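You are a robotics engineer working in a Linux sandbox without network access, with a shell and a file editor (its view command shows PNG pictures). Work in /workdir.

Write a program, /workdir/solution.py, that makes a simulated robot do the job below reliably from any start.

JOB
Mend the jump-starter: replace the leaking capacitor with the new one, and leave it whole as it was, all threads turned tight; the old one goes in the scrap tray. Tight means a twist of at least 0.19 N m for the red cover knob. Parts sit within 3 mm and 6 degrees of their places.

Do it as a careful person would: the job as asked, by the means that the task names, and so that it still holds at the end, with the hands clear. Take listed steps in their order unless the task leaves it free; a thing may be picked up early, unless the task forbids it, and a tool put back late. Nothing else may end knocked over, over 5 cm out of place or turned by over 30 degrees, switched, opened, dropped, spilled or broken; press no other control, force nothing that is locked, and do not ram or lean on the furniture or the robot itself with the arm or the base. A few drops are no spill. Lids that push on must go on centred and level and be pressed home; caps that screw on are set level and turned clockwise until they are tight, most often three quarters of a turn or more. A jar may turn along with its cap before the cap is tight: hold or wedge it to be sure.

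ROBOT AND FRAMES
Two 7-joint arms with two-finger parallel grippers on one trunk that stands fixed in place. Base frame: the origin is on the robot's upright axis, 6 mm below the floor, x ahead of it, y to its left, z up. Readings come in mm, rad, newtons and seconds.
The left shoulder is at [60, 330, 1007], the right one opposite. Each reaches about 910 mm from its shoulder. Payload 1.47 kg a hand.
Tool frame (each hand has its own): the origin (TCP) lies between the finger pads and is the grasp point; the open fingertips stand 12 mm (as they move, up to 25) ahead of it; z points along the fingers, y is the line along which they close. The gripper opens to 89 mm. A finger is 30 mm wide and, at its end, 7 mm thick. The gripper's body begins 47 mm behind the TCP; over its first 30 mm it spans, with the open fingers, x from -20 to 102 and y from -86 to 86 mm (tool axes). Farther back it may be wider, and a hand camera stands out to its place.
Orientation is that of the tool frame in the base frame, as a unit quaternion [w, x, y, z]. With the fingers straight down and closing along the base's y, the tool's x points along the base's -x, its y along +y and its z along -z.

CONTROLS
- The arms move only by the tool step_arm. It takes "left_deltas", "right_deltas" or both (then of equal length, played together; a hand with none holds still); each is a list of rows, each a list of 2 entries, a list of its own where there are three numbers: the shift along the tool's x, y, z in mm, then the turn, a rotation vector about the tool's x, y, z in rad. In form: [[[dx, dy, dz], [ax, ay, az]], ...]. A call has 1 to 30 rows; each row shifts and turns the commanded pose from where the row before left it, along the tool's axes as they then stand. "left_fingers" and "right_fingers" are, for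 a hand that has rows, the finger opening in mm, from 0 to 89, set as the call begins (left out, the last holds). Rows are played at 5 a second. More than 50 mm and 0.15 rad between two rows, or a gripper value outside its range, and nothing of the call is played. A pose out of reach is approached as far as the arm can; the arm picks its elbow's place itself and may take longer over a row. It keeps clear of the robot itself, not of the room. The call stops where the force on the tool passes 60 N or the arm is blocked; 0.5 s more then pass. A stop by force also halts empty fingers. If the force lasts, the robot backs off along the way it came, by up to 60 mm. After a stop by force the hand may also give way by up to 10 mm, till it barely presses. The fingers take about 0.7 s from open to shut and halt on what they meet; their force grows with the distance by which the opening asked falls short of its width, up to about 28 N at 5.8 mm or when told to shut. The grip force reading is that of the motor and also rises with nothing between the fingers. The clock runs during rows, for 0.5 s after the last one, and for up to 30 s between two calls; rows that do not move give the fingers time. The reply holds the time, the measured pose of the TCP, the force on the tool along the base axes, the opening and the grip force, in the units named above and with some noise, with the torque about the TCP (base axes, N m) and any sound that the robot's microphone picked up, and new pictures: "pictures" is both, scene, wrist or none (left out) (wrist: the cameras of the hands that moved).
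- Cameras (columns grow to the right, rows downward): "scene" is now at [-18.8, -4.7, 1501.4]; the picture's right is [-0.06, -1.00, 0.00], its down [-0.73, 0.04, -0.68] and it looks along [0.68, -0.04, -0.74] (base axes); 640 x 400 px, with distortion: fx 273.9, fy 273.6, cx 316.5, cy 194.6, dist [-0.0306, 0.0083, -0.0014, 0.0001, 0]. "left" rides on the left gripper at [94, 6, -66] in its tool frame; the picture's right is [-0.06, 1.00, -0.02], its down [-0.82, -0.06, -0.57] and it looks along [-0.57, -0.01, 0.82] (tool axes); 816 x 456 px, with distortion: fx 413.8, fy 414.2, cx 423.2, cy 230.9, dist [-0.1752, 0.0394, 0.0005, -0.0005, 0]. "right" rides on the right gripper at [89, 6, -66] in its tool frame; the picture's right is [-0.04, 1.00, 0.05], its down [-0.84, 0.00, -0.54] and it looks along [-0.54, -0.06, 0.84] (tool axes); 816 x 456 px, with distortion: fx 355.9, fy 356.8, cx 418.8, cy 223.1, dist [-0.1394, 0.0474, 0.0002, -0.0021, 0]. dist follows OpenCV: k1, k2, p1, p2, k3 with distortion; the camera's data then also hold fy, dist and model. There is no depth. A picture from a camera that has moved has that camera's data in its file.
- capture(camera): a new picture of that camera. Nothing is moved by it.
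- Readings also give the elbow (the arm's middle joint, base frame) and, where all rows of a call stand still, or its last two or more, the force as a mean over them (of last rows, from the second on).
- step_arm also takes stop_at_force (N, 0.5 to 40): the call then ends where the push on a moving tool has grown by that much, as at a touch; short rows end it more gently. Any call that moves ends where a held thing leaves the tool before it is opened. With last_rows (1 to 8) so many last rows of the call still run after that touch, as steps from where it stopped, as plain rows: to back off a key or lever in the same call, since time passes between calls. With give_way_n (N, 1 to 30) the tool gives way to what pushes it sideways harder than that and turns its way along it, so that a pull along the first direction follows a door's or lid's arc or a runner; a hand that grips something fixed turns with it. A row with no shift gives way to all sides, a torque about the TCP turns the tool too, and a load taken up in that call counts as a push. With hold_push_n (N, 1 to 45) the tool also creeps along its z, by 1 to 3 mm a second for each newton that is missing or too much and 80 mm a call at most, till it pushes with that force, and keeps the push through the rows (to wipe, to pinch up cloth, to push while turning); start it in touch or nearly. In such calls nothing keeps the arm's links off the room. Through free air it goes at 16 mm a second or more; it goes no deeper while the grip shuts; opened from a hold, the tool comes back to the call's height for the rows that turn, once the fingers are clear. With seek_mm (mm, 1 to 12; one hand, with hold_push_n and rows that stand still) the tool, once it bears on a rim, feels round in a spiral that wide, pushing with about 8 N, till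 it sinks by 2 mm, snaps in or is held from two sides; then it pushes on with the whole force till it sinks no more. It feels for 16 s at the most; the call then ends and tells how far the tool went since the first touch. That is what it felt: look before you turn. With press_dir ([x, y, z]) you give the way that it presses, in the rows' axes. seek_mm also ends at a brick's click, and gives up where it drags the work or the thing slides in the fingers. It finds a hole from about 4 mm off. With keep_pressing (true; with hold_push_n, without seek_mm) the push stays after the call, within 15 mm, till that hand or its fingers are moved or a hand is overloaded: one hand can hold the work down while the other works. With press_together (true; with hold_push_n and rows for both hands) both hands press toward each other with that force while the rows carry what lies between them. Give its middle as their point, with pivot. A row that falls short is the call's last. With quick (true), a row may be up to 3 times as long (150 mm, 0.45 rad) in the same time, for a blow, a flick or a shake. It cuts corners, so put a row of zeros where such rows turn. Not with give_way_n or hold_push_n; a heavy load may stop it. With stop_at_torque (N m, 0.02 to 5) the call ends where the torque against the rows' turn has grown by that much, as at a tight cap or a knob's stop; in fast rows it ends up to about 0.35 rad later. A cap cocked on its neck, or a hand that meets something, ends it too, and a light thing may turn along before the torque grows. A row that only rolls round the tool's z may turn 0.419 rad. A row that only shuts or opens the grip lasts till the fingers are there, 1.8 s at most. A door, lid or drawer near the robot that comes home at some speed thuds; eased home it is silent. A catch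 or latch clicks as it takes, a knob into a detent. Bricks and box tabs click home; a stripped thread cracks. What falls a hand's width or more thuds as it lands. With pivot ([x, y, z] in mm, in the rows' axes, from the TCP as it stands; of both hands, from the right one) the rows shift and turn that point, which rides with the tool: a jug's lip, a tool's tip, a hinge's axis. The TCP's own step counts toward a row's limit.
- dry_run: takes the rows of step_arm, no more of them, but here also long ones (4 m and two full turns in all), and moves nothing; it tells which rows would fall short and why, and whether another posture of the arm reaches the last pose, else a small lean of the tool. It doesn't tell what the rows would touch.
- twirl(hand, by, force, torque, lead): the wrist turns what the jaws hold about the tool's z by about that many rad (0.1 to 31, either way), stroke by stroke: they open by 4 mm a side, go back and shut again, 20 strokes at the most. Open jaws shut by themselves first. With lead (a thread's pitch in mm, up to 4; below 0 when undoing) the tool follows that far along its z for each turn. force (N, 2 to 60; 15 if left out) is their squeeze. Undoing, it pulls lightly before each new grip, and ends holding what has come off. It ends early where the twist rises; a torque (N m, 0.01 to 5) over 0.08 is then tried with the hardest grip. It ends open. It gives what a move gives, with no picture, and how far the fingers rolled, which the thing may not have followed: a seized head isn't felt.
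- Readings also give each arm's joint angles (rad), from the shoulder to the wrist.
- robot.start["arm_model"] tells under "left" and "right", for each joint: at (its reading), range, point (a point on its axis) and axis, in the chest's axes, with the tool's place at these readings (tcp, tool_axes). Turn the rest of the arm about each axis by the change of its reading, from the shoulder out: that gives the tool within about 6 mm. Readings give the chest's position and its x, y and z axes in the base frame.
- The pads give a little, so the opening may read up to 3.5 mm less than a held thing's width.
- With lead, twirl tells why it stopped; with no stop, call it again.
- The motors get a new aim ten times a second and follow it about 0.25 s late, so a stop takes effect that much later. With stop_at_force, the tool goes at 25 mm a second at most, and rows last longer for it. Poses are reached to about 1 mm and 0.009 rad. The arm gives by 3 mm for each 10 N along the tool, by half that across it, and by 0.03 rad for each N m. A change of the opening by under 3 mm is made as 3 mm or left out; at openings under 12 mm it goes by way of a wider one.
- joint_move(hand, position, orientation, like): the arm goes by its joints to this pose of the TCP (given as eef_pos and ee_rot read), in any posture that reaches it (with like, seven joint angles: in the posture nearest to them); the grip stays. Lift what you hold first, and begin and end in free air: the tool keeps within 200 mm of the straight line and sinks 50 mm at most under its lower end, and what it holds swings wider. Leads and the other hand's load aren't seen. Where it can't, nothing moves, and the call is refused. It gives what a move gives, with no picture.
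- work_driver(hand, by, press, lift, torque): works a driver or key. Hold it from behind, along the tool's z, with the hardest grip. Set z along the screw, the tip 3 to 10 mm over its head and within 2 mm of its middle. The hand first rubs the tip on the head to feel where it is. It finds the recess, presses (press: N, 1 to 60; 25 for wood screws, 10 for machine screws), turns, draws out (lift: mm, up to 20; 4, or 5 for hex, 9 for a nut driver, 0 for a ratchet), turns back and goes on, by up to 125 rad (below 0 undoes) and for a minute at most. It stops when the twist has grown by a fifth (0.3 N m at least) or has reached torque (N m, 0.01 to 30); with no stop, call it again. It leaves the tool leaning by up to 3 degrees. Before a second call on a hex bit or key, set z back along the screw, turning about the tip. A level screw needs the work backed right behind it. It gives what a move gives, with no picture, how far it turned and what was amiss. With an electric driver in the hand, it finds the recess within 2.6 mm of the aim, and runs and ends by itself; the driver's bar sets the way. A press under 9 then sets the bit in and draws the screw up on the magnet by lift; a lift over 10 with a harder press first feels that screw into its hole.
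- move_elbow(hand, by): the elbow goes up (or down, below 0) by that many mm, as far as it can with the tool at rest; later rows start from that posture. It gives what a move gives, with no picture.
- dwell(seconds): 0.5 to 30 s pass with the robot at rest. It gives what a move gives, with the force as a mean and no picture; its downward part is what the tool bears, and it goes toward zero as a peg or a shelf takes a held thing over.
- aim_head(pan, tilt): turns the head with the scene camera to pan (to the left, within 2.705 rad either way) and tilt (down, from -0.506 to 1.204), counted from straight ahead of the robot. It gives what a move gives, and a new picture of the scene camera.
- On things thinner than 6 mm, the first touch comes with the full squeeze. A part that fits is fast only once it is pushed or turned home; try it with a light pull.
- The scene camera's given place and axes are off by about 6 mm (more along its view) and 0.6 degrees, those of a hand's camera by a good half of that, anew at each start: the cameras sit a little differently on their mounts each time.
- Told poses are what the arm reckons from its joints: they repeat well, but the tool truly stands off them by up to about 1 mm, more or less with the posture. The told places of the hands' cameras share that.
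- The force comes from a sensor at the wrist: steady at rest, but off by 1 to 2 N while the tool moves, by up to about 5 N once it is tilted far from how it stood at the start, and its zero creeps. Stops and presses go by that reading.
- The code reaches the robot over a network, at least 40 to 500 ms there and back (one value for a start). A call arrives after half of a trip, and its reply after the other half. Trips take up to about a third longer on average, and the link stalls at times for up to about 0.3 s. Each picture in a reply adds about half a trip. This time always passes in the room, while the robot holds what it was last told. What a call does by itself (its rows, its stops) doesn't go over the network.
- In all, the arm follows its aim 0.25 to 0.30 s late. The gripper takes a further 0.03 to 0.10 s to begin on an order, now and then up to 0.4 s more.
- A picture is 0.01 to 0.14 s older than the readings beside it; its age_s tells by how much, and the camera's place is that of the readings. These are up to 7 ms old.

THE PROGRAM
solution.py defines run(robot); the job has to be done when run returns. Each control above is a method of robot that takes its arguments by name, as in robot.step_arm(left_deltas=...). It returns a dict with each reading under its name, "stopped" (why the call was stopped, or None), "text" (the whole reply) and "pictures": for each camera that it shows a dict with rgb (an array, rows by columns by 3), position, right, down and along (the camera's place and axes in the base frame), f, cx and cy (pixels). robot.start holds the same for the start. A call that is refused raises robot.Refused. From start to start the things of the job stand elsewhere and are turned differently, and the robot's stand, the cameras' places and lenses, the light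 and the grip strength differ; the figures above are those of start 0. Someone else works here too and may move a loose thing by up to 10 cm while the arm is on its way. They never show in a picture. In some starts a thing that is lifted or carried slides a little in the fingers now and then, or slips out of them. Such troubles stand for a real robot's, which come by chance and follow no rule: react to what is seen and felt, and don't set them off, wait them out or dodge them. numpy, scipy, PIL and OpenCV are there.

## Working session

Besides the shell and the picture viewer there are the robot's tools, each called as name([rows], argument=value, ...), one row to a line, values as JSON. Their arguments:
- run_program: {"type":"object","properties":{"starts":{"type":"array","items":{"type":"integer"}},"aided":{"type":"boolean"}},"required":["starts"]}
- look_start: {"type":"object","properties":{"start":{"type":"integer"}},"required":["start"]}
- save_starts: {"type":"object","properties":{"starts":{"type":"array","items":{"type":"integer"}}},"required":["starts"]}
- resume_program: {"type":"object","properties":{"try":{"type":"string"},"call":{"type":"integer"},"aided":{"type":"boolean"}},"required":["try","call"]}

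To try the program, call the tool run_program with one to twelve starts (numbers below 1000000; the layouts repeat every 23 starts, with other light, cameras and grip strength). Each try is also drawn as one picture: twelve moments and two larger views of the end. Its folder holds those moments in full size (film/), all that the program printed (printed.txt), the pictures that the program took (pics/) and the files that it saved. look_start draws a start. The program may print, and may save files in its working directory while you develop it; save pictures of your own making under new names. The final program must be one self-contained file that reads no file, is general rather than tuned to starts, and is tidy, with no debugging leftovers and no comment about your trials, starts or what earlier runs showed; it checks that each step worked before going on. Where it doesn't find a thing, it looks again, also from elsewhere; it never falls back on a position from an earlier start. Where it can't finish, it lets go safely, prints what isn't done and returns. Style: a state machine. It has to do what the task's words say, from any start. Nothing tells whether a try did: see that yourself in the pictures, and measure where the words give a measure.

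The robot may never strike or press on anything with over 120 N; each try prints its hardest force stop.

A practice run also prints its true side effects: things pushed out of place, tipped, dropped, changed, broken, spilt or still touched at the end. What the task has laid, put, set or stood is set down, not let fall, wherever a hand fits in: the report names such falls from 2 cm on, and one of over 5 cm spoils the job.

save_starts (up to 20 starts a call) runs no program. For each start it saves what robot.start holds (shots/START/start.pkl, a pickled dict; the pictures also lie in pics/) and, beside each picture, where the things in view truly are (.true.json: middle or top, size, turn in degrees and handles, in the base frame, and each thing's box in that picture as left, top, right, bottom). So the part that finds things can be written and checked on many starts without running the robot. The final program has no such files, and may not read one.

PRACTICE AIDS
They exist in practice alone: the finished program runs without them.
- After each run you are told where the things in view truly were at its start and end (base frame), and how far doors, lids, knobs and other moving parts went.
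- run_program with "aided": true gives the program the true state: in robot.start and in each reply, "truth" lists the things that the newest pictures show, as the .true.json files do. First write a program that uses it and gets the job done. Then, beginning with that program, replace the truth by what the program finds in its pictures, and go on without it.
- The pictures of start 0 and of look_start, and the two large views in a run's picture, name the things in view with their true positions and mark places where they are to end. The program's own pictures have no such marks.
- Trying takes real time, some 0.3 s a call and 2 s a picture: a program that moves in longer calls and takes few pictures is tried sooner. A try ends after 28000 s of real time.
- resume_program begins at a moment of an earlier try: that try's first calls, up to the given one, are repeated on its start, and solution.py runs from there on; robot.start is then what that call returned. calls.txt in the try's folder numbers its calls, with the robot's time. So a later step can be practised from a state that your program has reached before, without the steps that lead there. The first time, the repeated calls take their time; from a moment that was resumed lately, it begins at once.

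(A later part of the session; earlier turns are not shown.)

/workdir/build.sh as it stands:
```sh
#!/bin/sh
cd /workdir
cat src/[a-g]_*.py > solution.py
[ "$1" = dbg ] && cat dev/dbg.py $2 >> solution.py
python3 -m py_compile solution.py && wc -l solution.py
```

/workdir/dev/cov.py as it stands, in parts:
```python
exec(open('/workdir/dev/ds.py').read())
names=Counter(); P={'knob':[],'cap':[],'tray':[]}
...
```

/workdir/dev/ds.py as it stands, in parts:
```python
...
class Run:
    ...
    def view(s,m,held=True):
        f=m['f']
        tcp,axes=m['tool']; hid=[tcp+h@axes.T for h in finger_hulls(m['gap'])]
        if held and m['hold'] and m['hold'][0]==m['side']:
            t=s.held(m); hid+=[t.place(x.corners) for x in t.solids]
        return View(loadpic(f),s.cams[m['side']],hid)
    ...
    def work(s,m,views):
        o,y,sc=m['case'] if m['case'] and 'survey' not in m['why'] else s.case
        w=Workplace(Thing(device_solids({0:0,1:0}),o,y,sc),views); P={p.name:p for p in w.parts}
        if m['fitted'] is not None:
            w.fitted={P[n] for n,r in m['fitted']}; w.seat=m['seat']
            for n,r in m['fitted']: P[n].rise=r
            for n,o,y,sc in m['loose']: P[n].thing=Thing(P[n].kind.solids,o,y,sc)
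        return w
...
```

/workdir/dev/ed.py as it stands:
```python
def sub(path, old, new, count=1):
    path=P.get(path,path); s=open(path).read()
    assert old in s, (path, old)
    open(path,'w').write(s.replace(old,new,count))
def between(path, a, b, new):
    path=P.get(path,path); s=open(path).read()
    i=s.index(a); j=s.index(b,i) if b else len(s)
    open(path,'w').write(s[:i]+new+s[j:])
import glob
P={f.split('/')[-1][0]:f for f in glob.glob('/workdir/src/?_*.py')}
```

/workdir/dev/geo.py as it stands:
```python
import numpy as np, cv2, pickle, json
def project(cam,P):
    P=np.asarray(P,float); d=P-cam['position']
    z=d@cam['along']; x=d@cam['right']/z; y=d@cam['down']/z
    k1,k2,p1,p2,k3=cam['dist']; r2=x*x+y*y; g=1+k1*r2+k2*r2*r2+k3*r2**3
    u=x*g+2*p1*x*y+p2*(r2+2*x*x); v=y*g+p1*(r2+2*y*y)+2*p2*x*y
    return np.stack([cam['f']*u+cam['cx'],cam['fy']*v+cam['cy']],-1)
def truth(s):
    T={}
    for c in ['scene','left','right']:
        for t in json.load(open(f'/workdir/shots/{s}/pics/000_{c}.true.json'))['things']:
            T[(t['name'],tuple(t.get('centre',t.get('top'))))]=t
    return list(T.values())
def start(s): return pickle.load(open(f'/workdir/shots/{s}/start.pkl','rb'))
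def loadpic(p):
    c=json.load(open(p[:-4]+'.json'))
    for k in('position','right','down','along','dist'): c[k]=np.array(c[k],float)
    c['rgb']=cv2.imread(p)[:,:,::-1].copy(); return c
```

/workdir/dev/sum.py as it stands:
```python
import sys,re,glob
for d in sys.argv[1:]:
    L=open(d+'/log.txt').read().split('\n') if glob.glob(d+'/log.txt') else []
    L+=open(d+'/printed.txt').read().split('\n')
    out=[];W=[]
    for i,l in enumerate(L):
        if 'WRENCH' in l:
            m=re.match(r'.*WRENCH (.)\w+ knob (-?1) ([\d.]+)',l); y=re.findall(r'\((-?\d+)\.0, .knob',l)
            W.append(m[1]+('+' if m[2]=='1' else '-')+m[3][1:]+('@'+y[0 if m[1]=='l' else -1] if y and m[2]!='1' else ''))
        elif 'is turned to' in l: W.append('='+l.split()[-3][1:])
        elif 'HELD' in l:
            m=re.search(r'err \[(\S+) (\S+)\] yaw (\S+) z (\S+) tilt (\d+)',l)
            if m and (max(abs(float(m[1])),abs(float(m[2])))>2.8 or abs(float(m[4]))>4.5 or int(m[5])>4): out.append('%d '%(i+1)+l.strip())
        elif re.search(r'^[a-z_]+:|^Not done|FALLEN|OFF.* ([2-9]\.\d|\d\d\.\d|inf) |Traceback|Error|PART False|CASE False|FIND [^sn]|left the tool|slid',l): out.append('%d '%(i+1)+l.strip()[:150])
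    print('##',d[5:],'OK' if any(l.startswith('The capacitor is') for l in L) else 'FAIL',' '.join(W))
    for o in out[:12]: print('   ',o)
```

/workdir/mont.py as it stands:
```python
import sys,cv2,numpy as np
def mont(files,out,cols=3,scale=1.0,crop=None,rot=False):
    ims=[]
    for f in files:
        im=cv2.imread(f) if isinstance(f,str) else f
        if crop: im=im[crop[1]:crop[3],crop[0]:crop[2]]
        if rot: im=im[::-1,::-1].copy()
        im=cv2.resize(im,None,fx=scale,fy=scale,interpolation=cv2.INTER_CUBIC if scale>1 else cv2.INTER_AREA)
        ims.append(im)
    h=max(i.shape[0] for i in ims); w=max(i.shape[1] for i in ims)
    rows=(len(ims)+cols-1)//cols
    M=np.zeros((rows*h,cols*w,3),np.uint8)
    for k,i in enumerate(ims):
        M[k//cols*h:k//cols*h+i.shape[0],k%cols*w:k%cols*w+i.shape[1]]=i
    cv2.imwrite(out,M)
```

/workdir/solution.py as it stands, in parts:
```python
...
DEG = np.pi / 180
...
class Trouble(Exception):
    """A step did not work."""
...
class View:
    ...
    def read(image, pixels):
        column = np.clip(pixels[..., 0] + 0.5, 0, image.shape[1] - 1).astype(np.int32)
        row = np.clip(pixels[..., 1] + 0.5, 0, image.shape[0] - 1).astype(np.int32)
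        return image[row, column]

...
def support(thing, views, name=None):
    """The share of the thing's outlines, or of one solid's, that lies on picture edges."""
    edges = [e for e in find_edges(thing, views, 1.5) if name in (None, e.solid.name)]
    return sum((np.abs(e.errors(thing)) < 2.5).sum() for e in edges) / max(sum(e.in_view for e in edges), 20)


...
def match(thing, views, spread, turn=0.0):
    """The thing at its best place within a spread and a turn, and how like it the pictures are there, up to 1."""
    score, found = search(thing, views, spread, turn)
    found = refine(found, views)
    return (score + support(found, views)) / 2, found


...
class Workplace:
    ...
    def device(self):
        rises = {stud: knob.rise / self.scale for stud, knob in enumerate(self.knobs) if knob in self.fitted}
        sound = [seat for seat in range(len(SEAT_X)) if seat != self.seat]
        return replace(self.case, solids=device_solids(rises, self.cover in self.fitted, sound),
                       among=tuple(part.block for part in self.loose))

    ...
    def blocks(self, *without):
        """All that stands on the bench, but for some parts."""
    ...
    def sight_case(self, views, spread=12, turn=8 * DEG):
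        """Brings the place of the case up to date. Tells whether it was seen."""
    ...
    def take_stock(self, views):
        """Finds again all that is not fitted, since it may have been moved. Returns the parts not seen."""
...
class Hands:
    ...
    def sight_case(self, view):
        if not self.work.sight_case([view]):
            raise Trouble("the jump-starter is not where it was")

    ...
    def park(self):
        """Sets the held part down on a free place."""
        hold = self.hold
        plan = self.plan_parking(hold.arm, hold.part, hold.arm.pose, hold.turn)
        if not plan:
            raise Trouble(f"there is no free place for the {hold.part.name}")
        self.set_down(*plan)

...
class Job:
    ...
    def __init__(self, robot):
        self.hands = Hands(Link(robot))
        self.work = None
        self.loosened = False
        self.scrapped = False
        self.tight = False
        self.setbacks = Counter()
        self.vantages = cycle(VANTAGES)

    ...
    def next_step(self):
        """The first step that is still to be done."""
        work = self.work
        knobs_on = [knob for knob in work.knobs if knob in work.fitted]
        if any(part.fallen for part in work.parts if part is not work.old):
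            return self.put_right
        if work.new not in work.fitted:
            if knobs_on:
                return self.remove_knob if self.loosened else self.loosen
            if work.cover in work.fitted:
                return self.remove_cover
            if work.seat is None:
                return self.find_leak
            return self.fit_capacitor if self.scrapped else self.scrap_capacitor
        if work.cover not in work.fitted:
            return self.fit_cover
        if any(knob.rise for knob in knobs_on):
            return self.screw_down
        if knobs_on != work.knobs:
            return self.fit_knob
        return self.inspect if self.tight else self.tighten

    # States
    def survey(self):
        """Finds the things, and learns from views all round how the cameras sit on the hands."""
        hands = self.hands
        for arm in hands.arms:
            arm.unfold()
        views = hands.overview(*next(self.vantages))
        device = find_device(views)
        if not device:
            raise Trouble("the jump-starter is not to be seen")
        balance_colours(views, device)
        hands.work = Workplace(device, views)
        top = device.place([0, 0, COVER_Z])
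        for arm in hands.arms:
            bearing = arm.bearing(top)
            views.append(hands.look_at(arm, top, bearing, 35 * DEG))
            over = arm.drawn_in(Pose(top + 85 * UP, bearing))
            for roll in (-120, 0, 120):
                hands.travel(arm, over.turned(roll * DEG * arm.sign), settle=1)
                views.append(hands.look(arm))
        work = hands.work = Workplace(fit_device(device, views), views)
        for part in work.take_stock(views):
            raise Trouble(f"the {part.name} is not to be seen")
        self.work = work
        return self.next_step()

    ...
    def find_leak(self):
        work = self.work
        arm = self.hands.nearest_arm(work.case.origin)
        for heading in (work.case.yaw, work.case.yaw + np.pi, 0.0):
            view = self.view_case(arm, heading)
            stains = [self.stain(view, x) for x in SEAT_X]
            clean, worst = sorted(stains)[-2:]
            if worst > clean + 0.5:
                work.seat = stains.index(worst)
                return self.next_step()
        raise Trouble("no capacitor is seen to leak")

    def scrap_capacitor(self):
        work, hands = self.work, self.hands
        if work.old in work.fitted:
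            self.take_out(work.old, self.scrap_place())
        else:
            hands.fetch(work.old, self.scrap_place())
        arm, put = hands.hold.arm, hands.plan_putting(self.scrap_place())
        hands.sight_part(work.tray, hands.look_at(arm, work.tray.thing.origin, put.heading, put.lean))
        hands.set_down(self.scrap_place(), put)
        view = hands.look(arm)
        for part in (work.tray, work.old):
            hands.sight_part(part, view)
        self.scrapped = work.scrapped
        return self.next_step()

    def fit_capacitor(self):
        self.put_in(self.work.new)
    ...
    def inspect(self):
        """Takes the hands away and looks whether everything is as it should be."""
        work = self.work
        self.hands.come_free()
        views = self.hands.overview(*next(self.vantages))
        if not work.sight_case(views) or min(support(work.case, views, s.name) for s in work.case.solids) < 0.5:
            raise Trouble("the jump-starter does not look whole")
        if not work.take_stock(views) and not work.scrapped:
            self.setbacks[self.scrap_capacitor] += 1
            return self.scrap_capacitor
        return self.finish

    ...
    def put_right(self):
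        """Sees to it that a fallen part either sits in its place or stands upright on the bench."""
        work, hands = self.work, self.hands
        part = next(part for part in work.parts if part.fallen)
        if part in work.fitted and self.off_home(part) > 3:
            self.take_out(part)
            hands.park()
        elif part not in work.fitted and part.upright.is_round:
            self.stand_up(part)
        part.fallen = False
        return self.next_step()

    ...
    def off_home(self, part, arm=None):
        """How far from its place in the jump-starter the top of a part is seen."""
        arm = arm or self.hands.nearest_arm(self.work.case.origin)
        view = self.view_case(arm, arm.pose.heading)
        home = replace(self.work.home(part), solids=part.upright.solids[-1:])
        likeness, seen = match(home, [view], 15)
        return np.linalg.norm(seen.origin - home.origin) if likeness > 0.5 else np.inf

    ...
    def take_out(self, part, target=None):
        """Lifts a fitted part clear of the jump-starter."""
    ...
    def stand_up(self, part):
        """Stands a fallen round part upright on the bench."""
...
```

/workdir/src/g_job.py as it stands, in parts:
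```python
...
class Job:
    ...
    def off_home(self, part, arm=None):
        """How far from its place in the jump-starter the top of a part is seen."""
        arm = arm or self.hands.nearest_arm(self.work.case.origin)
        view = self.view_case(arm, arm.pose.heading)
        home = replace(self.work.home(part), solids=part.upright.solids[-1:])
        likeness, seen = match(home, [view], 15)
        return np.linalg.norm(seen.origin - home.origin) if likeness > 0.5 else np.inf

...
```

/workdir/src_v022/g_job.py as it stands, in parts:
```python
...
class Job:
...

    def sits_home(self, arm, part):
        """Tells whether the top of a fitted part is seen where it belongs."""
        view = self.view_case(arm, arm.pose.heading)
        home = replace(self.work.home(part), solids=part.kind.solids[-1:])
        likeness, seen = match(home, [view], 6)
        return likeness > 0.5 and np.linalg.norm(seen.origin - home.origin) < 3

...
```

```bash
cd /workdir && cat > /tmp/e.py <<'E'
exec(open('/workdir/dev/ed.py').read())
sub('g','''        for part in work.take_stock(views):
            raise Trouble(f"the {part.name} is not to be seen")
''','''        if work.take_stock(views):
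            raise Trouble("the scrap tray or the new capacitor is not to be seen")
''')
sub('g','min(support(work.case, views, s.name) for s in work.case.solids)','min(support(work.device, views, s.name) for s in work.device.solids)')
sub('g','''            self.setbacks[self.scrap_capacitor] += 1
            return self.scrap_capacitor
''','''            self.scrapped = False
            raise Trouble("the leaking capacitor is not in the scrap tray")
''')
sub('g','''        return self.inspect if self.tight else self.tighten
''','''        if not self.tight:
            return self.tighten
        return self.inspect if self.scrapped else self.scrap_capacitor
''')
sub('g','''        self.scrapped = work.scrapped
        return self.next_step()

    def fit_cap''','''        if not work.scrapped:
            raise Trouble("the leaking capacitor is not in the scrap tray")
        self.scrapped = True
        return self.next_step()

    def fit_cap''')
between('g','        if part in work.fitted and self.off_home','        part.fallen = False','''        if part in work.fitted:
            if self.off_home(part) > 3:
                self.take_out(part)
                hands.park()
        elif not part.thing:
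            raise Trouble(f"the {part.name} is not to be seen")
        elif part.upright.is_round:
            self.stand_up(part)
''')
E
python3 /tmp/e.py; cat > dev/lint.py <<'E'
import ast,builtins,symtable,re,collections
src=open('/workdir/solution.py').read()
top=symtable.symtable(src,'s','exec'); G={s.get_name() for s in top.get_symbols() if s.is_assigned() or s.is_imported() or s.is_namespace()}
def walk(t):
    for s in t.get_symbols():
        if s.is_global() and s.is_referenced() and s.get_name() not in G and not hasattr(builtins,s.get_name()): print('undefined',s.get_name(),t.get_name())
    for c in t.get_children(): walk(c)
walk(top); T=ast.parse(src); words=collections.Counter(re.findall(r'\w+',src))
for n in ast.walk(T):
    if isinstance(n,ast.FunctionDef):
        if words[n.name]<2: print('unused def',n.name)
        loads={x.id for x in ast.walk(n) if isinstance(x,ast.Name) and isinstance(x.ctx,ast.Load)}
        for v in ({x.id for x in ast.walk(n) if isinstance(x,ast.Name) and isinstance(x.ctx,ast.Store)}|{a.arg for a in n.args.args})-loads-{'_','self'}: print('unused var',v,n.name)
for g in G:
    if words[g]<2: print('unused',g)
for i,l in enumerate(src.split('\n')):
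    if len(l)>120: print('long',i+1)
E
./build.sh; python3 dev/lint.py; cat > /tmp/a.py <<'E'
exec(open('dev/ds.py').read())
for d in sorted(glob.glob('runs/022*'))[1:]:
    R=Run(d); S=[m for m in R.M if 'survey' in m['why']][-12:]; V=[R.view(m) for m in S]; out=[]
    m=[m for m in R.M if 'find_leak' in m['why']][0]; w=R.work(m,V); v=R.view(m); o=w.case.origin; ok=w.sight_case([v]); out+=[ok,(w.case.origin-o)[:2]]
    m=[m for m in R.M if 'view_case' in m['why'] and 'scrap_capacitor' in m['why']][0]; w=R.work(m,V); v=R.view(m); w.sight_case([v])
    def off(p,v):
        home=replace(w.home(p),solids=p.upright.solids[-1:]); l,s=match(home,[v],15); return '%s %.2f/%.1f'%(p.name[:3],l,np.linalg.norm(s.origin-home.origin))
    out+=[off(w.old,v),'F:',off(w.cover,v),off(w.new,v)]
    m=[m for m in R.M if m['why'][0]=='put_in'][0]; v=R.view(m); out+=['E:',off(w.old,v),off(w.new,v)]
    for m,p in zip([m for m in R.M if 'sits_home' in m['why']],('new','cover')):
        w=R.work(m,V); v=R.view(m); w.sight_case([v]); out+=['T:',off(getattr(w,p),v)]
    m=[m for m in R.M if m['why'][0]=='scrap_capacitor'][0]; w=R.work(m,V); v=R.view(m)
    for p in (w.tray,w.old): out+=['%.2f'%match(replace(p.thing,among=w.blocks(p)),[v],15,0 if p.kind.is_round else 8*DEG)[0]]
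    print(d[-2:],*out)
E
python3 /tmp/a.py
```

```text
1731 solution.py
72 True [0.19 0.25] lea 1.00/1.3 F: cov 0.36/15.5 new 0.14/13.7 E: lea 0.52/15.0 new 0.16/13.3 T: new 0.88/0.3 T: cov 0.92/0.8 0.76 0.76
74 True [-0.22  0.52] lea 0.95/0.4 F: cov 0.20/14.5 new 0.13/11.8 E: lea 0.32/9.2 new 0.18/12.6 T: new 1.00/0.3 T: cov 0.94/0.2 0.69 0.77
75 True [-0.09 -0.5 ] lea 1.00/1.1 F: cov 0.29/19.8 new 0.12/21.2 E: lea 0.48/0.9 new 0.13/17.1 T: new 0.95/1.0 T: cov 0.94/0.6 0.77 0.78
77 True [ 0.48 -0.38] lea 1.00/0.9 F: cov 0.41/20.0 new 0.17/17.9 E: lea 0.21/17.2 new 0.00/0.0 T: new 0.95/0.6 T: cov 0.91/1.0 0.79 0.74
78 True [0.13 0.21] lea 1.00/0.9 F: cov 0.37/19.8 new 0.15/20.6 E: lea 0.39/2.9 new 0.15/14.1 T: new 0.99/0.3 T: cov 0.90/0.9 0.69 0.62
79 True [-0.26  0.22] lea 1.00/1.0 F: cov 0.43/19.0 new 0.11/20.7 E: lea 0.37/7.6 new 0.17/14.5 T: new 0.92/0.3 T: cov 0.91/0.9 0.65 0.77
80 True [0.08 0.57] lea 0.82/0.8 F: cov 0.36/18.0 new 0.14/19.5 E: lea 0.26/26.0 new 0.14/17.8 T: new 0.98/0.6 T: cov 0.90/1.2 0.79 0.84
81 True [-0.23  0.42] lea 1.00/0.4 F: cov 0.36/14.9 new 0.24/25.1 E: lea 0.34/2.7 new 0.00/0.0 T: new 1.00/0.4 T: cov 1.00/0.6 0.83 0.77
83 True [0.5  0.52] lea 1.00/0.8 F: cov 0.34/13.7 new 0.22/18.5 E: lea 0.42/8.6 new 0.16/12.9 T: new 1.00/0.5 T: cov 0.90/0.8 0.97 0.67
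```

```bash
cd /workdir && python3 - <<'E'
exec(open('/workdir/dev/ed.py').read())
sub('g','home.origin) if likeness > 0.5 else','home.origin) if likeness > 0.65 else')
E
./build.sh dbg
```

```text
1810 solution.py
```

run_program(starts=[84,85,86,87,88,89,90,91,93,96], aided=true)

```text
start 84: the program ran to its end; ended at 836 s after 416 calls; force stops 0; side effects: none; picture: runs/025_start84/film.png
truly, at the start (base frame, mm): capacitor middle [709.0, 239.0, 762.0], turned 38.0 degrees; black cover middle [662.0, 62.0, 793.0], turned -100.0 degrees; red cover knob middle [674.0, 129.0, 821.0], turned -100.0 degrees; red cover knob middle [650.0, -4.0, 821.0], turned -100.0 degrees; jump scrap top [641.0, -124.0, 736.0], turned -67.0 degrees; scrap tray middle [641.0, -124.0, 747.0], turned -67.0 degrees; boxed cell middle [574.0, -338.0, 753.0], turned -119.0 degrees; card pack middle [683.0, -251.0, 744.0], turned -73.0 degrees; jump-starter case middle [661.0, 63.0, 778.0], turned -100.0 degrees; shipping label middle [688.0, -446.0, 807.0], turned -86.0 degrees
truly, at the end (base frame, mm): black cover middle [668.0, 61.0, 793.0], turned -103.0 degrees; red cover knob middle [683.0, 126.0, 821.0], turned 76.0 degrees; red cover knob middle [652.0, -5.0, 821.0], turned 63.0 degrees; leaking capacitor middle [644.0, -121.0, 766.0], turned 131.0 degrees; jump scrap top [641.0, -124.0, 736.0], turned -67.0 degrees; shipping label middle [688.0, -446.0, 807.0], turned -86.0 degrees; boxed cell middle [574.0, -338.0, 753.0], turned -119.0 degrees; label feeder middle [721.0, -444.0, 769.0], turned -86.0 degrees; shipping box left bottom flap middle [684.0, -599.0, 740.0], turned to 0.0 degrees (shut 90.0, open 0.0); card pack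 middle [683.0, -251.0, 744.0], turned -73.0 degrees; shipping box front bottom flap middle [665.0, -623.0, 734.0], turned to 0.0 degrees (shut 90.0, open 0.0); shipping box left wall middle [755.0, -640.0, 740.0], turned to 2.0 degrees (shut 90.0, open 0.0); scrap tray middle [641.0, -124.0, 747.0], turned -67.0 degrees; shipping box back bottom flap middle [591.0, -754.0, 743.0], turned to 0.0 degrees (shut 90.0, open 0.0); shipping box right bottom flap middle [580.0, -782.0, 736.0], turned to -0.0 degrees (shut 90.0, open 0.0); shipping box left top flap middle [827.0, -681.0, 740.0], turned to 0.0 degrees (shut 90.0, open 0.0)
truly, parts that move: shipping box left bottom flap turns from 90 (shut) to 0 (open) degrees: 0 at the start, 0 to 0 on the way, 0 at the end; shipping box front bottom flap turns from 90 (shut) to 0 (open) degrees: 0 at the start, 0 to 0 on the way, 0 at the end; shipping box left wall turns from 90 (shut) to 0 (open) degrees: 2 at the start, 2 to 2 on the way, 2 at the end; shipping box back bottom flap turns from 90 (shut) to 0 (open) degrees: 0 at the start, 0 to 0 on the way, 0 at the end; shipping box right bottom flap turns from 90 (shut) to 0 (open) degrees: -0 at the start, -0 to -0 on the way, -0 at the end; shipping box left top flap turns from 90 (shut) to 0 (open) degrees: 0 at the start, 0 to 0 on the way, 0 at the end

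start 85: the program ran to its end; ended at 737 s after 393 calls; force stops 0; side effects: none; picture: runs/025_start85/film.png
truly, at the start (base frame, mm): capacitor middle [559.0, 54.0, 770.0], turned -144.0 degrees; black cover middle [670.0, -12.0, 803.0], turned -78.0 degrees; red cover knob middle [654.0, 59.0, 833.0], turned -78.0 degrees; red cover knob middle [685.0, -82.0, 833.0], turned -78.0 degrees; jump scrap top [648.0, -196.0, 742.0], turned -98.0 degrees; boxed cell middle [553.0, -315.0, 757.0], turned -68.0 degrees; scrap tray middle [648.0, -196.0, 753.0], turned -98.0 degrees; jump-starter case middle [669.0, -12.0, 787.0], turned -78.0 degrees; card pack middle [689.0, -328.0, 750.0], turned -56.0 degrees; shipping label middle [667.0, -504.0, 813.0], turned -90.0 degrees
truly, at the end (base frame, mm): black cover middle [668.0, -12.0, 803.0], turned -78.0 degrees; red cover knob middle [654.0, 58.0, 833.0], turned 38.0 degrees; red cover knob middle [683.0, -83.0, 833.0], turned 17.0 degrees; leaking capacitor middle [649.0, -196.0, 774.0], turned -98.0 degrees; jump scrap top [648.0, -196.0, 742.0], turned -98.0 degrees; shipping label middle [667.0, -504.0, 813.0], turned -90.0 degrees; boxed cell middle [553.0, -315.0, 757.0], turned -68.0 degrees; label feeder middle [700.0, -504.0, 775.0], turned -90.0 degrees; card pack middle [689.0, -328.0, 750.0], turned -56.0 degrees; shipping box left bottom flap middle [669.0, -652.0, 746.0], turned to 0.0 degrees (shut 90.0, open 0.0); scrap tray middle [648.0, -196.0, 753.0], turned -98.0 degrees; shipping box front bottom flap middle [647.0, -672.0, 740.0], turned to 0.0 degrees (shut 90.0, open 0.0); shipping box left wall middle [732.0, -706.0, 746.0], turned to 2.0 degrees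 (shut 90.0, open 0.0); shipping box back bottom flap middle [548.0, -785.0, 749.0], turned to 0.0 degrees (shut 90.0, open 0.0)
truly, parts that move: shipping box left bottom flap turns from 90 (shut) to 0 (open) degrees: 0 at the start, 0 to 0 on the way, 0 at the end; shipping box front bottom flap turns from 90 (shut) to 0 (open) degrees: 0 at the start, 0 to 0 on the way, 0 at the end; shipping box left wall turns from 90 (shut) to 0 (open) degrees: 2 at the start, 2 to 2 on the way, 2 at the end; shipping box back bottom flap turns from 90 (shut) to 0 (open) degrees: 0 at the start, 0 to 0 on the way, 0 at the end

start 86: the program ran to its end; ended at 963 s after 433 calls; force stops 0; side effects: none; picture: runs/025_start86/film.png
truly, at the start (base frame, mm): capacitor middle [586.0, 105.0, 780.0], turned 139.0 degrees; black cover middle [713.0, 121.0, 813.0], turned -93.0 degrees; red cover knob middle [717.0, 195.0, 844.0], turned -93.0 degrees; red cover knob middle [709.0, 47.0, 844.0], turned -93.0 degrees; jump scrap top [717.0, -70.0, 751.0], turned -79.0 degrees; boxed cell middle [658.0, -219.0, 787.0], turned -93.0 degrees
truly, at the end (base frame, mm): black cover middle [713.0, 122.0, 813.0], turned -94.0 degrees; red cover knob middle [717.0, 196.0, 844.0], turned -40.0 degrees; red cover knob middle [708.0, 49.0, 844.0], turned -38.0 degrees; leaking capacitor middle [720.0, -71.0, 784.0], turned -46.0 degrees; jump scrap top [717.0, -70.0, 751.0], turned -79.0 degrees; shipping label middle [753.0, -400.0, 822.0], turned -84.0 degrees; boxed cell middle [658.0, -219.0, 787.0], turned -93.0 degrees; label feeder middle [785.0, -396.0, 785.0], turned -84.0 degrees; shipping box left bottom flap middle [680.0, -630.0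, 755.0], turned to 0.0 degrees (shut 90.0, open 0.0); shipping box left wall middle [752.0, -591.0, 755.0], turned to 2.0 degrees (shut 90.0, open 0.0); shipping box front bottom flap middle [691.0, -659.0, 749.0], turned to 0.0 degrees (shut 90.0, open 0.0); card pack middle [759.0, -236.0, 758.0], turned -84.0 degrees; shipping box middle [767.0, -617.0, 749.0], turned -61.0 degrees; shipping box left top flap middle [825.0, -551.0, 755.0], turned to 0.0 degrees (shut 90.0, open 0.0); jump-starter case middle [711.0, 122.0, 797.0], turned -94.0 degrees
truly, parts that move: shipping box left bottom flap turns from 90 (shut) to 0 (open) degrees: 0 at the start, 0 to 0 on the way, 0 at the end; shipping box left wall turns from 90 (shut) to 0 (open) degrees: 2 at the start, 2 to 2 on the way, 2 at the end; shipping box front bottom flap turns from 90 (shut) to 0 (open) degrees: 0 at the start, 0 to 0 on the way, 0 at the end; shipping box left top flap turns from 90 (shut) to 0 (open) degrees: 0 at the start, 0 to 0 on the way, 0 at the end; shipping box front top flap turns from 90 (shut) to 0 (open) degrees: 0 at the start, 0 to 0 on the way, 0 at the end

start 87: the program ran to its end; ended at 864 s after 399 calls; force stops 0; side effects: none; picture: runs/025_start87/film.png
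truly, at the start (base frame, mm): capacitor middle [564.0, 39.0, 780.0], turned 143.0 degrees; black cover middle [692.0, 97.0, 815.0], turned -96.0 degrees; red cover knob middle [700.0, 173.0, 847.0], turned -96.0 degrees; red cover knob middle [684.0, 22.0, 847.0], turned -96.0 degrees; jump scrap top [667.0, -120.0, 750.0], turned -74.0 degrees; boxed cell middle [572.0, -254.0, 786.0], turned 70.0 degrees; jump-starter case middle [691.0, 98.0, 798.0], turned -96.0 degrees
truly, at the end (base frame, mm): black cover middle [692.0, 98.0, 815.0], turned -96.0 degrees; red cover knob middle [699.0, 174.0, 847.0], turned -82.0 degrees; red cover knob middle [683.0, 23.0, 847.0], turned -84.0 degrees; leaking capacitor middle [669.0, -120.0, 784.0], turned 143.0 degrees; jump scrap top [667.0, -120.0, 750.0], turned -74.0 degrees; shipping label middle [671.0, -411.0, 821.0], turned -89.0 degrees; label feeder middle [704.0, -411.0, 784.0], turned -89.0 degrees; boxed cell middle [572.0, -254.0, 786.0], turned 70.0 degrees; shipping box left bottom flap middle [556.0, -565.0, 755.0], turned to 0.0 degrees (shut 90.0, open 0.0); shipping box left wall middle [637.0, -580.0, 755.0], turned to 2.0 degrees (shut 90.0, open 0.0); shipping box front bottom flap middle [547.0, -594.0, 748.0], turned to 0.0 degrees (shut 90.0, open 0.0); card pack middle [667.0, -255.0, 759.0], turned -99.0 degrees; shipping box middle [632.0, -610.0, 748.0], turned -101.0 degrees; shipping box left top flap middle [719.0, -595.0, 755.0], turned to 0.0 degrees (shut 90.0, open 0.0); shipping box front top flap middle [717.0, -625.0, 748.0], turned to 0.0 degrees (shut 90.0, open 0.0); shipping box back bottom flap middle [520.0, -741.0, 757.0], turned to 0.0 degrees (shut 90.0, open 0.0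)
truly, parts that move: shipping box left bottom flap turns from 90 (shut) to 0 (open) degrees: 0 at the start, 0 to 0 on the way, 0 at the end; shipping box left wall turns from 90 (shut) to 0 (open) degrees: 2 at the start, 2 to 2 on the way, 2 at the end; shipping box front bottom flap turns from 90 (shut) to 0 (open) degrees: 0 at the start, 0 to 0 on the way, 0 at the end; shipping box left top flap turns from 90 (shut) to 0 (open) degrees: 0 at the start, 0 to 0 on the way, 0 at the end; shipping box front top flap turns from 90 (shut) to 0 (open) degrees: 0 at the start, 0 to 0 on the way, 0 at the end; shipping box back bottom flap turns from 90 (shut) to 0 (open) degrees: 0 at the start, 0 to 0 on the way, 0 at the end

start 88: the program ran to its end; ended at 560 s after 276 calls; force stops 0; side effects: none; picture: runs/025_start88/film.png
truly, at the start (base frame, mm): capacitor middle [607.0, 80.0, 779.0], turned -96.0 degrees; black cover middle [689.0, 136.0, 809.0], turned -93.0 degrees; red cover knob middle [692.0, 203.0, 837.0], turned -93.0 degrees; red cover knob middle [686.0, 70.0, 837.0], turned -93.0 degrees; jump scrap top [677.0, -82.0, 753.0], turned -79.0 degrees; boxed cell middle [588.0, -210.0, 768.0], turned -92.0 degrees; scrap tray middle [677.0, -82.0, 764.0], turned -79.0 degrees
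truly, at the end (base frame, mm): capacitor middle [607.0, 80.0, 779.0], turned -96.0 degrees; capacitor middle [689.0, 136.0, 796.0], turned -93.0 degrees; capacitor middle [688.0, 96.0, 796.0], turned -93.0 degrees; black cover middle [595.0, 213.0, 770.0], turned -93.0 degrees; red cover knob middle [691.0, 273.0, 756.0], turned 163.0 degrees; red cover knob middle [614.0, 8.0, 756.0], turned -17.0 degrees; leaking capacitor middle [692.0, 177.0, 796.0], turned -95.0 degrees; jump scrap top [677.0, -82.0, 753.0], turned -79.0 degrees; shipping label middle [717.0, -379.0, 824.0], turned -84.0 degrees; shipping box left bottom flap middle [652.0, -507.0, 758.0], turned to 0.0 degrees (shut 90.0, open 0.0); shipping box front bottom flap middle [630.0, -527.0, 751.0], turned to 0.0 degrees (shut 90.0, open 0.0); label feeder middle [749.0, -376.0, 787.0], turned -84.0 degrees; shipping box left wall middle [715.0, -560.0, 758.0], turned to 2.0 degrees (shut 90.0, open 0.0); shipping box back bottom flap middle [533.0, -641.0, 760.0], turned to 0.0 degrees (shut 90.0, open 0.0); boxed cell middle [584.0, -210.0, 768.0], turned -92.0 degrees; shipping box right bottom flap middle [516.0, -667.0, 754.0], turned to -0.0 degrees (shut 90.0, open 0.0)
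truly, parts that move: shipping box left bottom flap turns from 90 (shut) to 0 (open) degrees: 0 at the start, 0 to 0 on the way, 0 at the end; shipping box front bottom flap turns from 90 (shut) to 0 (open) degrees: 0 at the start, 0 to 0 on the way, 0 at the end; shipping box left wall turns from 90 (shut) to 0 (open) degrees: 2 at the start, 2 to 2 on the way, 2 at the end; shipping box back bottom flap turns from 90 (shut) to 0 (open) degrees: 0 at the start, 0 to 0 on the way, 0 at the end; shipping box right bottom flap turns from 90 (shut) to 0 (open) degrees: -0 at the start, -0 to -0 on the way, -0 at the end; shipping box back wall turns from 90 (shut) to 0 (open) degrees: 178 at the start, 178 to 178 on the way, 178 at the end; shipping box left top flap turns from 90 (shut) to 0 (open) degrees: 0 at the start, 0 to 0 on the way, 0 at the end; shipping box front top flap turns from 90 (shut) to 0 (open) degrees: 0 at the start, 0 to 0 on the way, 0 at the end

start 89: the program ran to its end; ended at 736 s after 373 calls; force stops 0; side effects: none; picture: runs/025_start89/film.png
truly, at the start (base frame, mm): capacitor middle [553.0, 125.0, 775.0], turned 20.0 degrees; black cover middle [693.0, 158.0, 811.0], turned -90.0 degrees; red cover knob middle [693.0, 236.0, 843.0], turned -90.0 degrees; red cover knob middle [692.0, 81.0, 843.0], turned -90.0 degrees; jump scrap top [667.0, -47.0, 745.0], turned -87.0 degrees; boxed cell middle [583.0, -204.0, 759.0], turned -103.0 degrees; scrap tray middle [667.0, -47.0, 755.0], turned -87.0 degrees; jump-starter case middle [692.0, 158.0, 793.0], turned -90.0 degrees; card pack middle [669.0, -195.0, 753.0], turned -99.0 degrees
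truly, at the end (base frame, mm): black cover middle [694.0, 158.0, 811.0], turned -90.0 degrees; red cover knob middle [694.0, 236.0, 843.0], turned 14.0 degrees; red cover knob middle [692.0, 81.0, 843.0], turned -21.0 degrees; leaking capacitor middle [666.0, -49.0, 779.0], turned -13.0 degrees; jump scrap top [667.0, -47.0, 745.0], turned -87.0 degrees; shipping label middle [703.0, -363.0, 816.0], turned -87.0 degrees; label feeder middle [735.0, -361.0, 778.0], turned -87.0 degrees; shipping box left bottom flap middle [664.0, -573.0, 749.0], turned to 0.0 degrees (shut 90.0, open 0.0); shipping box front bottom flap middle [669.0, -603.0, 743.0], turned to 0.0 degrees (shut 90.0, open 0.0); boxed cell middle [583.0, -204.0, 759.0], turned -103.0 degrees; shipping box left wall middle [744.0, -550.0, 749.0], turned to 2.0 degrees (shut 90.0, open 0.0); shipping box middle [752.0, -579.0, 743.0], turned -74.0 degrees; card pack middle [669.0, -195.0, 753.0], turned -99.0 degrees; shipping box left top flap middle [823.0, -527.0, 749.0], turned to 0.0 degrees (shut 90.0, open 0.0); jump-starter case middle [692.0, 159.0, 793.0], turned -91.0 degrees; shipping box back bottom flap middle [711.0, -747.0, 752.0], turned to 0.0 degrees (shut 90.0, open 0.0)
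truly, parts that move: shipping box left bottom flap turns from 90 (shut) to 0 (open) degrees: 0 at the start, 0 to 0 on the way, 0 at the end; shipping box front bottom flap turns from 90 (shut) to 0 (open) degrees: 0 at the start, 0 to 0 on the way, 0 at the end; shipping box left wall turns from 90 (shut) to 0 (open) degrees: 2 at the start, 2 to 2 on the way, 2 at the end; shipping box left top flap turns from 90 (shut) to 0 (open) degrees: 0 at the start, 0 to 0 on the way, 0 at the end; shipping box back bottom flap turns from 90 (shut) to 0 (open) degrees: 0 at the start, 0 to 0 on the way, 0 at the end; shipping box front top flap turns from 90 (shut) to 0 (open) degrees: 0 at the start, 0 to 0 on the way, 0 at the end; shipping box back wall turns from 90 (shut) to 0 (open) degrees: 178 at the start, 178 to 178 on the way, 178 at the end

start 90: the program ran to its end; ended at 996 s after 435 calls; force stops 0; side effects: none; picture: runs/025_start90/film.png
truly, at the start (base frame, mm): capacitor middle [551.0, 212.0, 776.0], turned 26.0 degrees; black cover middle [666.0, 186.0, 808.0], turned -81.0 degrees; red cover knob middle [655.0, 255.0, 837.0], turned -81.0 degrees; red cover knob middle [677.0, 117.0, 837.0], turned -81.0 degrees; jump scrap top [653.0, 9.0, 749.0], turned -88.0 degrees; jump-starter case middle [665.0, 186.0, 793.0], turned -81.0 degrees; boxed cell middle [591.0, -242.0, 766.0], turned -82.0 degrees; scrap tray middle [653.0, 9.0, 760.0], turned -88.0 degrees
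truly, at the end (base frame, mm): black cover middle [669.0, 184.0, 808.0], turned -82.0 degrees; red cover knob middle [658.0, 253.0, 837.0], turned -93.0 degrees; red cover knob middle [679.0, 115.0, 837.0], turned 78.0 degrees; leaking capacitor middle [656.0, 12.0, 780.0], turned 92.0 degrees; jump scrap top [653.0, 9.0, 749.0], turned -88.0 degrees; shipping box left bottom flap middle [651.0, -455.0, 754.0], turned to 0.0 degrees (shut 90.0, open 0.0); shipping box front bottom flap middle [637.0, -482.0, 747.0], turned to 0.0 degrees (shut 90.0, open 0.0); shipping label middle [711.0, -302.0, 820.0], turned -84.0 degrees; boxed cell middle [591.0, -242.0, 766.0], turned -82.0 degrees; shipping box left wall middle [729.0, -484.0, 754.0], turned to 2.0 degrees (shut 90.0, open 0.0); shipping box back bottom flap middle [585.0, -622.0, 756.0], turned to 0.0 degrees (shut 90.0, open 0.0); label feeder middle [744.0, -299.0, 783.0], turned -84.0 degrees; shipping box right bottom flap middle [578.0, -652.0, 750.0], turned to -0.0 degrees (shut 90.0, open 0.0); shipping box back wall middle [666.0, -653.0, 756.0], turned to 178.0 degrees (shut 90.0, open 0.0); shipping box left top flap middle [806.0, -513.0, 754.0], turned to 0.0 degrees (shut 90.0, open 0.0); jump-starter case middle [667.0, 184.0, 793.0], turned -81.0 degrees
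truly, parts that move: shipping box left bottom flap turns from 90 (shut) to 0 (open) degrees: 0 at the start, 0 to 0 on the way, 0 at the end; shipping box front bottom flap turns from 90 (shut) to 0 (open) degrees: 0 at the start, 0 to 0 on the way, 0 at the end; shipping box left wall turns from 90 (shut) to 0 (open) degrees: 2 at the start, 2 to 2 on the way, 2 at the end; shipping box back bottom flap turns from 90 (shut) to 0 (open) degrees: 0 at the start, 0 to 0 on the way, 0 at the end; shipping box right bottom flap turns from 90 (shut) to 0 (open) degrees: -0 at the start, -0 to -0 on the way, -0 at the end; shipping box back wall turns from 90 (shut) to 0 (open) degrees: 178 at the start, 178 to 178 on the way, 178 at the end; shipping box left top flap turns from 90 (shut) to 0 (open) degrees: 0 at the start, 0 to 0 on the way, 0 at the end; shipping box front top flap turns from 90 (shut) to 0 (open) degrees: 0 at the start, 0 to 0 on the way, 0 at the end

start 91: the program ran to its end; ended at 850 s after 421 calls; force stops 0; side effects: none; picture: runs/025_start91/film.png
truly, at the start (base frame, mm): capacitor middle [687.0, 97.0, 783.0], turned 125.0 degrees; black cover middle [661.0, -42.0, 818.0], turned -89.0 degrees; red cover knob middle [659.0, 34.0, 850.0], turned -89.0 degrees; red cover knob middle [663.0, -118.0, 850.0], turned -89.0 degrees; jump scrap top [631.0, -257.0, 753.0], turned -103.0 degrees; boxed cell middle [522.0, -430.0, 767.0], turned -84.0 degrees; scrap tray middle [631.0, -257.0, 763.0], turned -103.0 degrees; jump-starter case middle [660.0, -42.0, 801.0], turned -89.0 degrees; card pack middle [665.0, -386.0, 761.0], turned -73.0 degrees
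truly, at the end (base frame, mm): black cover middle [661.0, -42.0, 818.0], turned -91.0 degrees; red cover knob middle [662.0, 35.0, 850.0], turned 65.0 degrees; red cover knob middle [659.0, -118.0, 850.0], turned 55.0 degrees; leaking capacitor middle [632.0, -258.0, 787.0], turned -128.0 degrees; jump scrap top [631.0, -257.0, 753.0], turned -103.0 degrees; shipping label middle [618.0, -544.0, 825.0], turned -95.0 degrees; boxed cell middle [522.0, -430.0, 767.0], turned -84.0 degrees; label feeder middle [651.0, -547.0, 787.0], turned -95.0 degrees; card pack middle [665.0, -386.0, 761.0], turned -73.0 degrees; scrap tray middle [631.0, -257.0, 763.0], turned -103.0 degrees; shipping box left wall middle [641.0, -738.0, 758.0], turned to 2.0 degrees (shut 90.0, open 0.0); shipping box left bottom flap middle [559.0, -752.0, 758.0], turned to 0.0 degrees (shut 90.0, open 0.0); leaflet middle [838.0, -176.0, 882.0], turned -95.0 degrees; shipping box left top flap middle [722.0, -723.0, 758.0], turned to 0.0 degrees (shut 90.0, open 0.0); shipping box middle [646.0, -767.0, 751.0], turned -80.0 degrees; shipping box front bottom flap middle [561.0, -782.0, 751.0], turned to 0.0 degrees (shut 90.0, open 0.0)
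truly, parts that move: shipping box left wall turns from 90 (shut) to 0 (open) degrees: 2 at the start, 2 to 2 on the way, 2 at the end; shipping box left bottom flap turns from 90 (shut) to 0 (open) degrees: 0 at the start, 0 to 0 on the way, 0 at the end; shipping box left top flap turns from 90 (shut) to 0 (open) degrees: 0 at the start, 0 to 0 on the way, 0 at the end; shipping box front bottom flap turns from 90 (shut) to 0 (open) degrees: 0 at the start, 0 to 0 on the way, 0 at the end

start 93: the program ran to its end; ended at 897 s after 413 calls; force stops 0; side effects: none; picture: runs/025_start93/film.png
truly, at the start (base frame, mm): capacitor middle [804.0, 196.0, 770.0], turned 20.0 degrees; black cover middle [703.0, 151.0, 801.0], turned -76.0 degrees; red cover knob middle [687.0, 216.0, 829.0], turned -76.0 degrees; red cover knob middle [720.0, 86.0, 829.0], turned -76.0 degrees; jump scrap top [689.0, -44.0, 744.0], turned -73.0 degrees; boxed cell middle [605.0, -167.0, 758.0], turned -76.0 degrees; scrap tray middle [689.0, -44.0, 755.0], turned -73.0 degrees; card pack middle [739.0, -158.0, 753.0], turned -132.0 degrees; shipping label middle [733.0, -331.0, 816.0], turned -85.0 degrees; jump-starter case middle [703.0, 151.0, 786.0], turned -76.0 degrees; label feeder middle [766.0, -328.0, 778.0], turned -85.0 degrees
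truly, at the end (base frame, mm): black cover middle [701.0, 148.0, 801.0], turned -77.0 degrees; red cover knob middle [685.0, 213.0, 829.0], turned -64.0 degrees; red cover knob middle [715.0, 83.0, 829.0], turned -126.0 degrees; leaking capacitor middle [691.0, -42.0, 774.0], turned 134.0 degrees; jump scrap top [689.0, -44.0, 744.0], turned -73.0 degrees; shipping label middle [733.0, -331.0, 816.0], turned -85.0 degrees; shipping box front bottom flap middle [711.0, -500.0, 742.0], turned to 0.0 degrees (shut 90.0, open 0.0); shipping box left bottom flap middle [734.0, -480.0, 749.0], turned to 0.0 degrees (shut 90.0, open 0.0); shipping box back bottom flap middle [612.0, -612.0, 752.0], turned to 0.0 degrees (shut 90.0, open 0.0); label feeder middle [766.0, -328.0, 778.0], turned -85.0 degrees; shipping box right bottom flap middle [594.0, -637.0, 745.0], turned to -0.0 degrees (shut 90.0, open 0.0); boxed cell middle [605.0, -167.0, 758.0], turned -76.0 degrees; shipping box left wall middle [796.0, -535.0, 749.0], turned to 2.0 degrees (shut 90.0, open 0.0); shipping box back wall middle [676.0, -669.0, 752.0], turned to 178.0 degrees (shut 90.0, open 0.0); jump-starter case middle [699.0, 148.0, 786.0], turned -77.0 degrees; card pack middle [739.0, -158.0, 753.0], turned -132.0 degrees
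truly, parts that move: shipping box front bottom flap turns from 90 (shut) to 0 (open) degrees: 0 at the start, 0 to 0 on the way, 0 at the end; shipping box left bottom flap turns from 90 (shut) to 0 (open) degrees: 0 at the start, 0 to 0 on the way, 0 at the end; shipping box back bottom flap turns from 90 (shut) to 0 (open) degrees: 0 at the start, 0 to 0 on the way, 0 at the end; shipping box right bottom flap turns from 90 (shut) to 0 (open) degrees: -0 at the start, -0 to -0 on the way, -0 at the end; shipping box left wall turns from 90 (shut) to 0 (open) degrees: 2 at the start, 2 to 2 on the way, 2 at the end; shipping box back wall turns from 90 (shut) to 0 (open) degrees: 178 at the start, 178 to 178 on the way, 178 at the end

start 96: the program ran to its end; ended at 995 s after 440 calls; force stops 0; side effects: none; picture: runs/025_start96/film.png
truly, at the start (base frame, mm): capacitor middle [691.0, 232.0, 781.0], turned -123.0 degrees; black cover middle [707.0, 45.0, 814.0], turned -85.0 degrees; red cover knob middle [701.0, 117.0, 844.0], turned -85.0 degrees; red cover knob middle [714.0, -28.0, 844.0], turned -85.0 degrees; jump scrap top [652.0, -130.0, 752.0], turned -86.0 degrees; boxed cell middle [589.0, -259.0, 767.0], turned -130.0 degrees; scrap tray middle [652.0, -130.0, 763.0], turned -86.0 degrees; card pack middle [676.0, -293.0, 760.0], turned -131.0 degrees; jump-starter case middle [706.0, 44.0, 798.0], turned -85.0 degrees
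truly, at the end (base frame, mm): black cover middle [708.0, 44.0, 814.0], turned -85.0 degrees; red cover knob middle [701.0, 117.0, 844.0], turned 42.0 degrees; red cover knob middle [714.0, -28.0, 844.0], turned -7.0 degrees; leaking capacitor middle [653.0, -129.0, 784.0], turned -53.0 degrees; jump scrap top [652.0, -130.0, 752.0], turned -86.0 degrees; shipping label middle [678.0, -460.0, 823.0], turned -90.0 degrees; label feeder middle [711.0, -460.0, 786.0], turned -90.0 degrees; boxed cell middle [589.0, -259.0, 767.0], turned -130.0 degrees; card pack middle [676.0, -293.0, 760.0], turned -131.0 degrees; shipping box left bottom flap middle [605.0, -601.0, 757.0], turned to 0.0 degrees (shut 90.0, open 0.0); shipping box front bottom flap middle [580.0, -619.0, 750.0], turned to 0.0 degrees (shut 90.0, open 0.0); shipping box left wall middle [662.0, -661.0, 757.0], turned to 2.0 degrees (shut 90.0, open 0.0); shipping box back bottom flap middle [472.0, -722.0, 759.0], turned to 0.0 degrees (shut 90.0, open 0.0); scrap tray middle [652.0, -130.0, 763.0], turned -86.0 degrees; shipping box left top flap middle [718.0, -721.0, 757.0], turned to 0.0 degrees (shut 90.0, open 0.0); shipping box right bottom flap middle [452.0, -746.0, 753.0], turned to -0.0 degrees (shut 90.0, open 0.0)
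truly, parts that move: shipping box left bottom flap turns from 90 (shut) to 0 (open) degrees: 0 at the start, 0 to 0 on the way, 0 at the end; shipping box front bottom flap turns from 90 (shut) to 0 (open) degrees: 0 at the start, 0 to 0 on the way, 0 at the end; shipping box left wall turns from 90 (shut) to 0 (open) degrees: 2 at the start, 2 to 2 on the way, 2 at the end; shipping box back bottom flap turns from 90 (shut) to 0 (open) degrees: 0 at the start, 0 to 0 on the way, 0 at the end; shipping box left top flap turns from 90 (shut) to 0 (open) degrees: 0 at the start, 0 to 0 on the way, 0 at the end; shipping box right bottom flap turns from 90 (shut) to 0 (open) degrees: -0 at the start, -0 to -0 on the way, -0 at the end
```

```bash
cd /workdir && python3 dev/sum.py runs/025*
```

```text
## 025_start84 OK l+.02 r+.06 l-.40@76 =.40 r-.40@63 =.40
## 025_start85 OK r+.07 l+.04 r-.38@17 =.38 l-.32@44 l-.44@38 =.44
## 025_start86 OK l+.06 r+.06 l-.41@-40 =.41 r-.38@-38 =.38
## 025_start87 OK l+.04 r+.03 l-.43@-82 =.43 r-.41@-84 =.41
    263 OFF new capacitor inf srch 0.40[1 2] sup 0.50
    264 fit_capacitor: the new capacitor does not sit in its place
## 025_start88 FAIL l+.08 r+.11
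    220 | stopped in row 6 (left hand): the held thing left the tool; the commanded pose is now the measured one
    221 scrap_capacitor: the leaking capacitor has slipped out of the fingers
    238 OFF leaking capacitor inf srch 0.82[-9 14] sup 0.32
    244 FIND leaking capacitor side ('[595.3 -195.4 749.0]', 'err [-96.7 -372.4] yaw 3.1 z -17.0 tilt 0') srch 0.42[-8 4] sup 0.44 srch 0.48[0 -20] sup 0.55 s
    259 scrap_capacitor: the right hand met something on its way
    293 scrap_capacitor: the right hand met something on its way
    327 scrap_capacitor: the right hand met something on its way
    359 scrap_capacitor: the right hand met something on its way
    363 Not done: the old capacitor is not in the scrap tray; the new capacitor is not fitted; the jump-starter is not closed; the knobs are not tightened; th
## 025_start89 OK l+.04 r+.07 l-.41@14 =.41 r-.40@-21 =.40
## 025_start90 OK l+.06 r+.05 l-.28@-87 l-.37@-93 =.37 r-.33@79 r-.32@78 =.33
## 025_start91 OK r+.05 l+.05 r-.42@56 =.42 l-.46@65 =.46
    502 inspect: the jump-starter does not look whole
## 025_start93 OK l+.04 r+.06 l-.46@-64 =.46 r-.40@-126 =.40
    226 PART False new capacitor [802.9 196.1 742.6] err [-44.1 54.1] yaw -2.3 z 1.6 tilt 0 srch 0.00[0 0] sup 0.00
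    227 fit_capacitor: the new capacitor is not where it was
    240 PART False new capacitor [802.9 196.1 742.6] err [-44.1 54.1] yaw -2.3 z 1.6 tilt 0 srch 0.00[0 0] sup 0.00
    258 PART False new capacitor [802.9 196.1 742.6] err [-44.1 54.1] yaw -2.3 z 1.6 tilt 0 srch 0.00[0 0] sup 0.00
    318 HELD cover err [-0.8 1.1] yaw -0.4 z 7.2 tilt 0
## 025_start96 OK l+.05 r+.03 l-.37@41 l-.34@41 =.37 r-.37@-6 r-.38@-7 =.38
    380 HELD right knob err [0.6 -1.9] yaw 70.9 z 2.9 tilt 8
```

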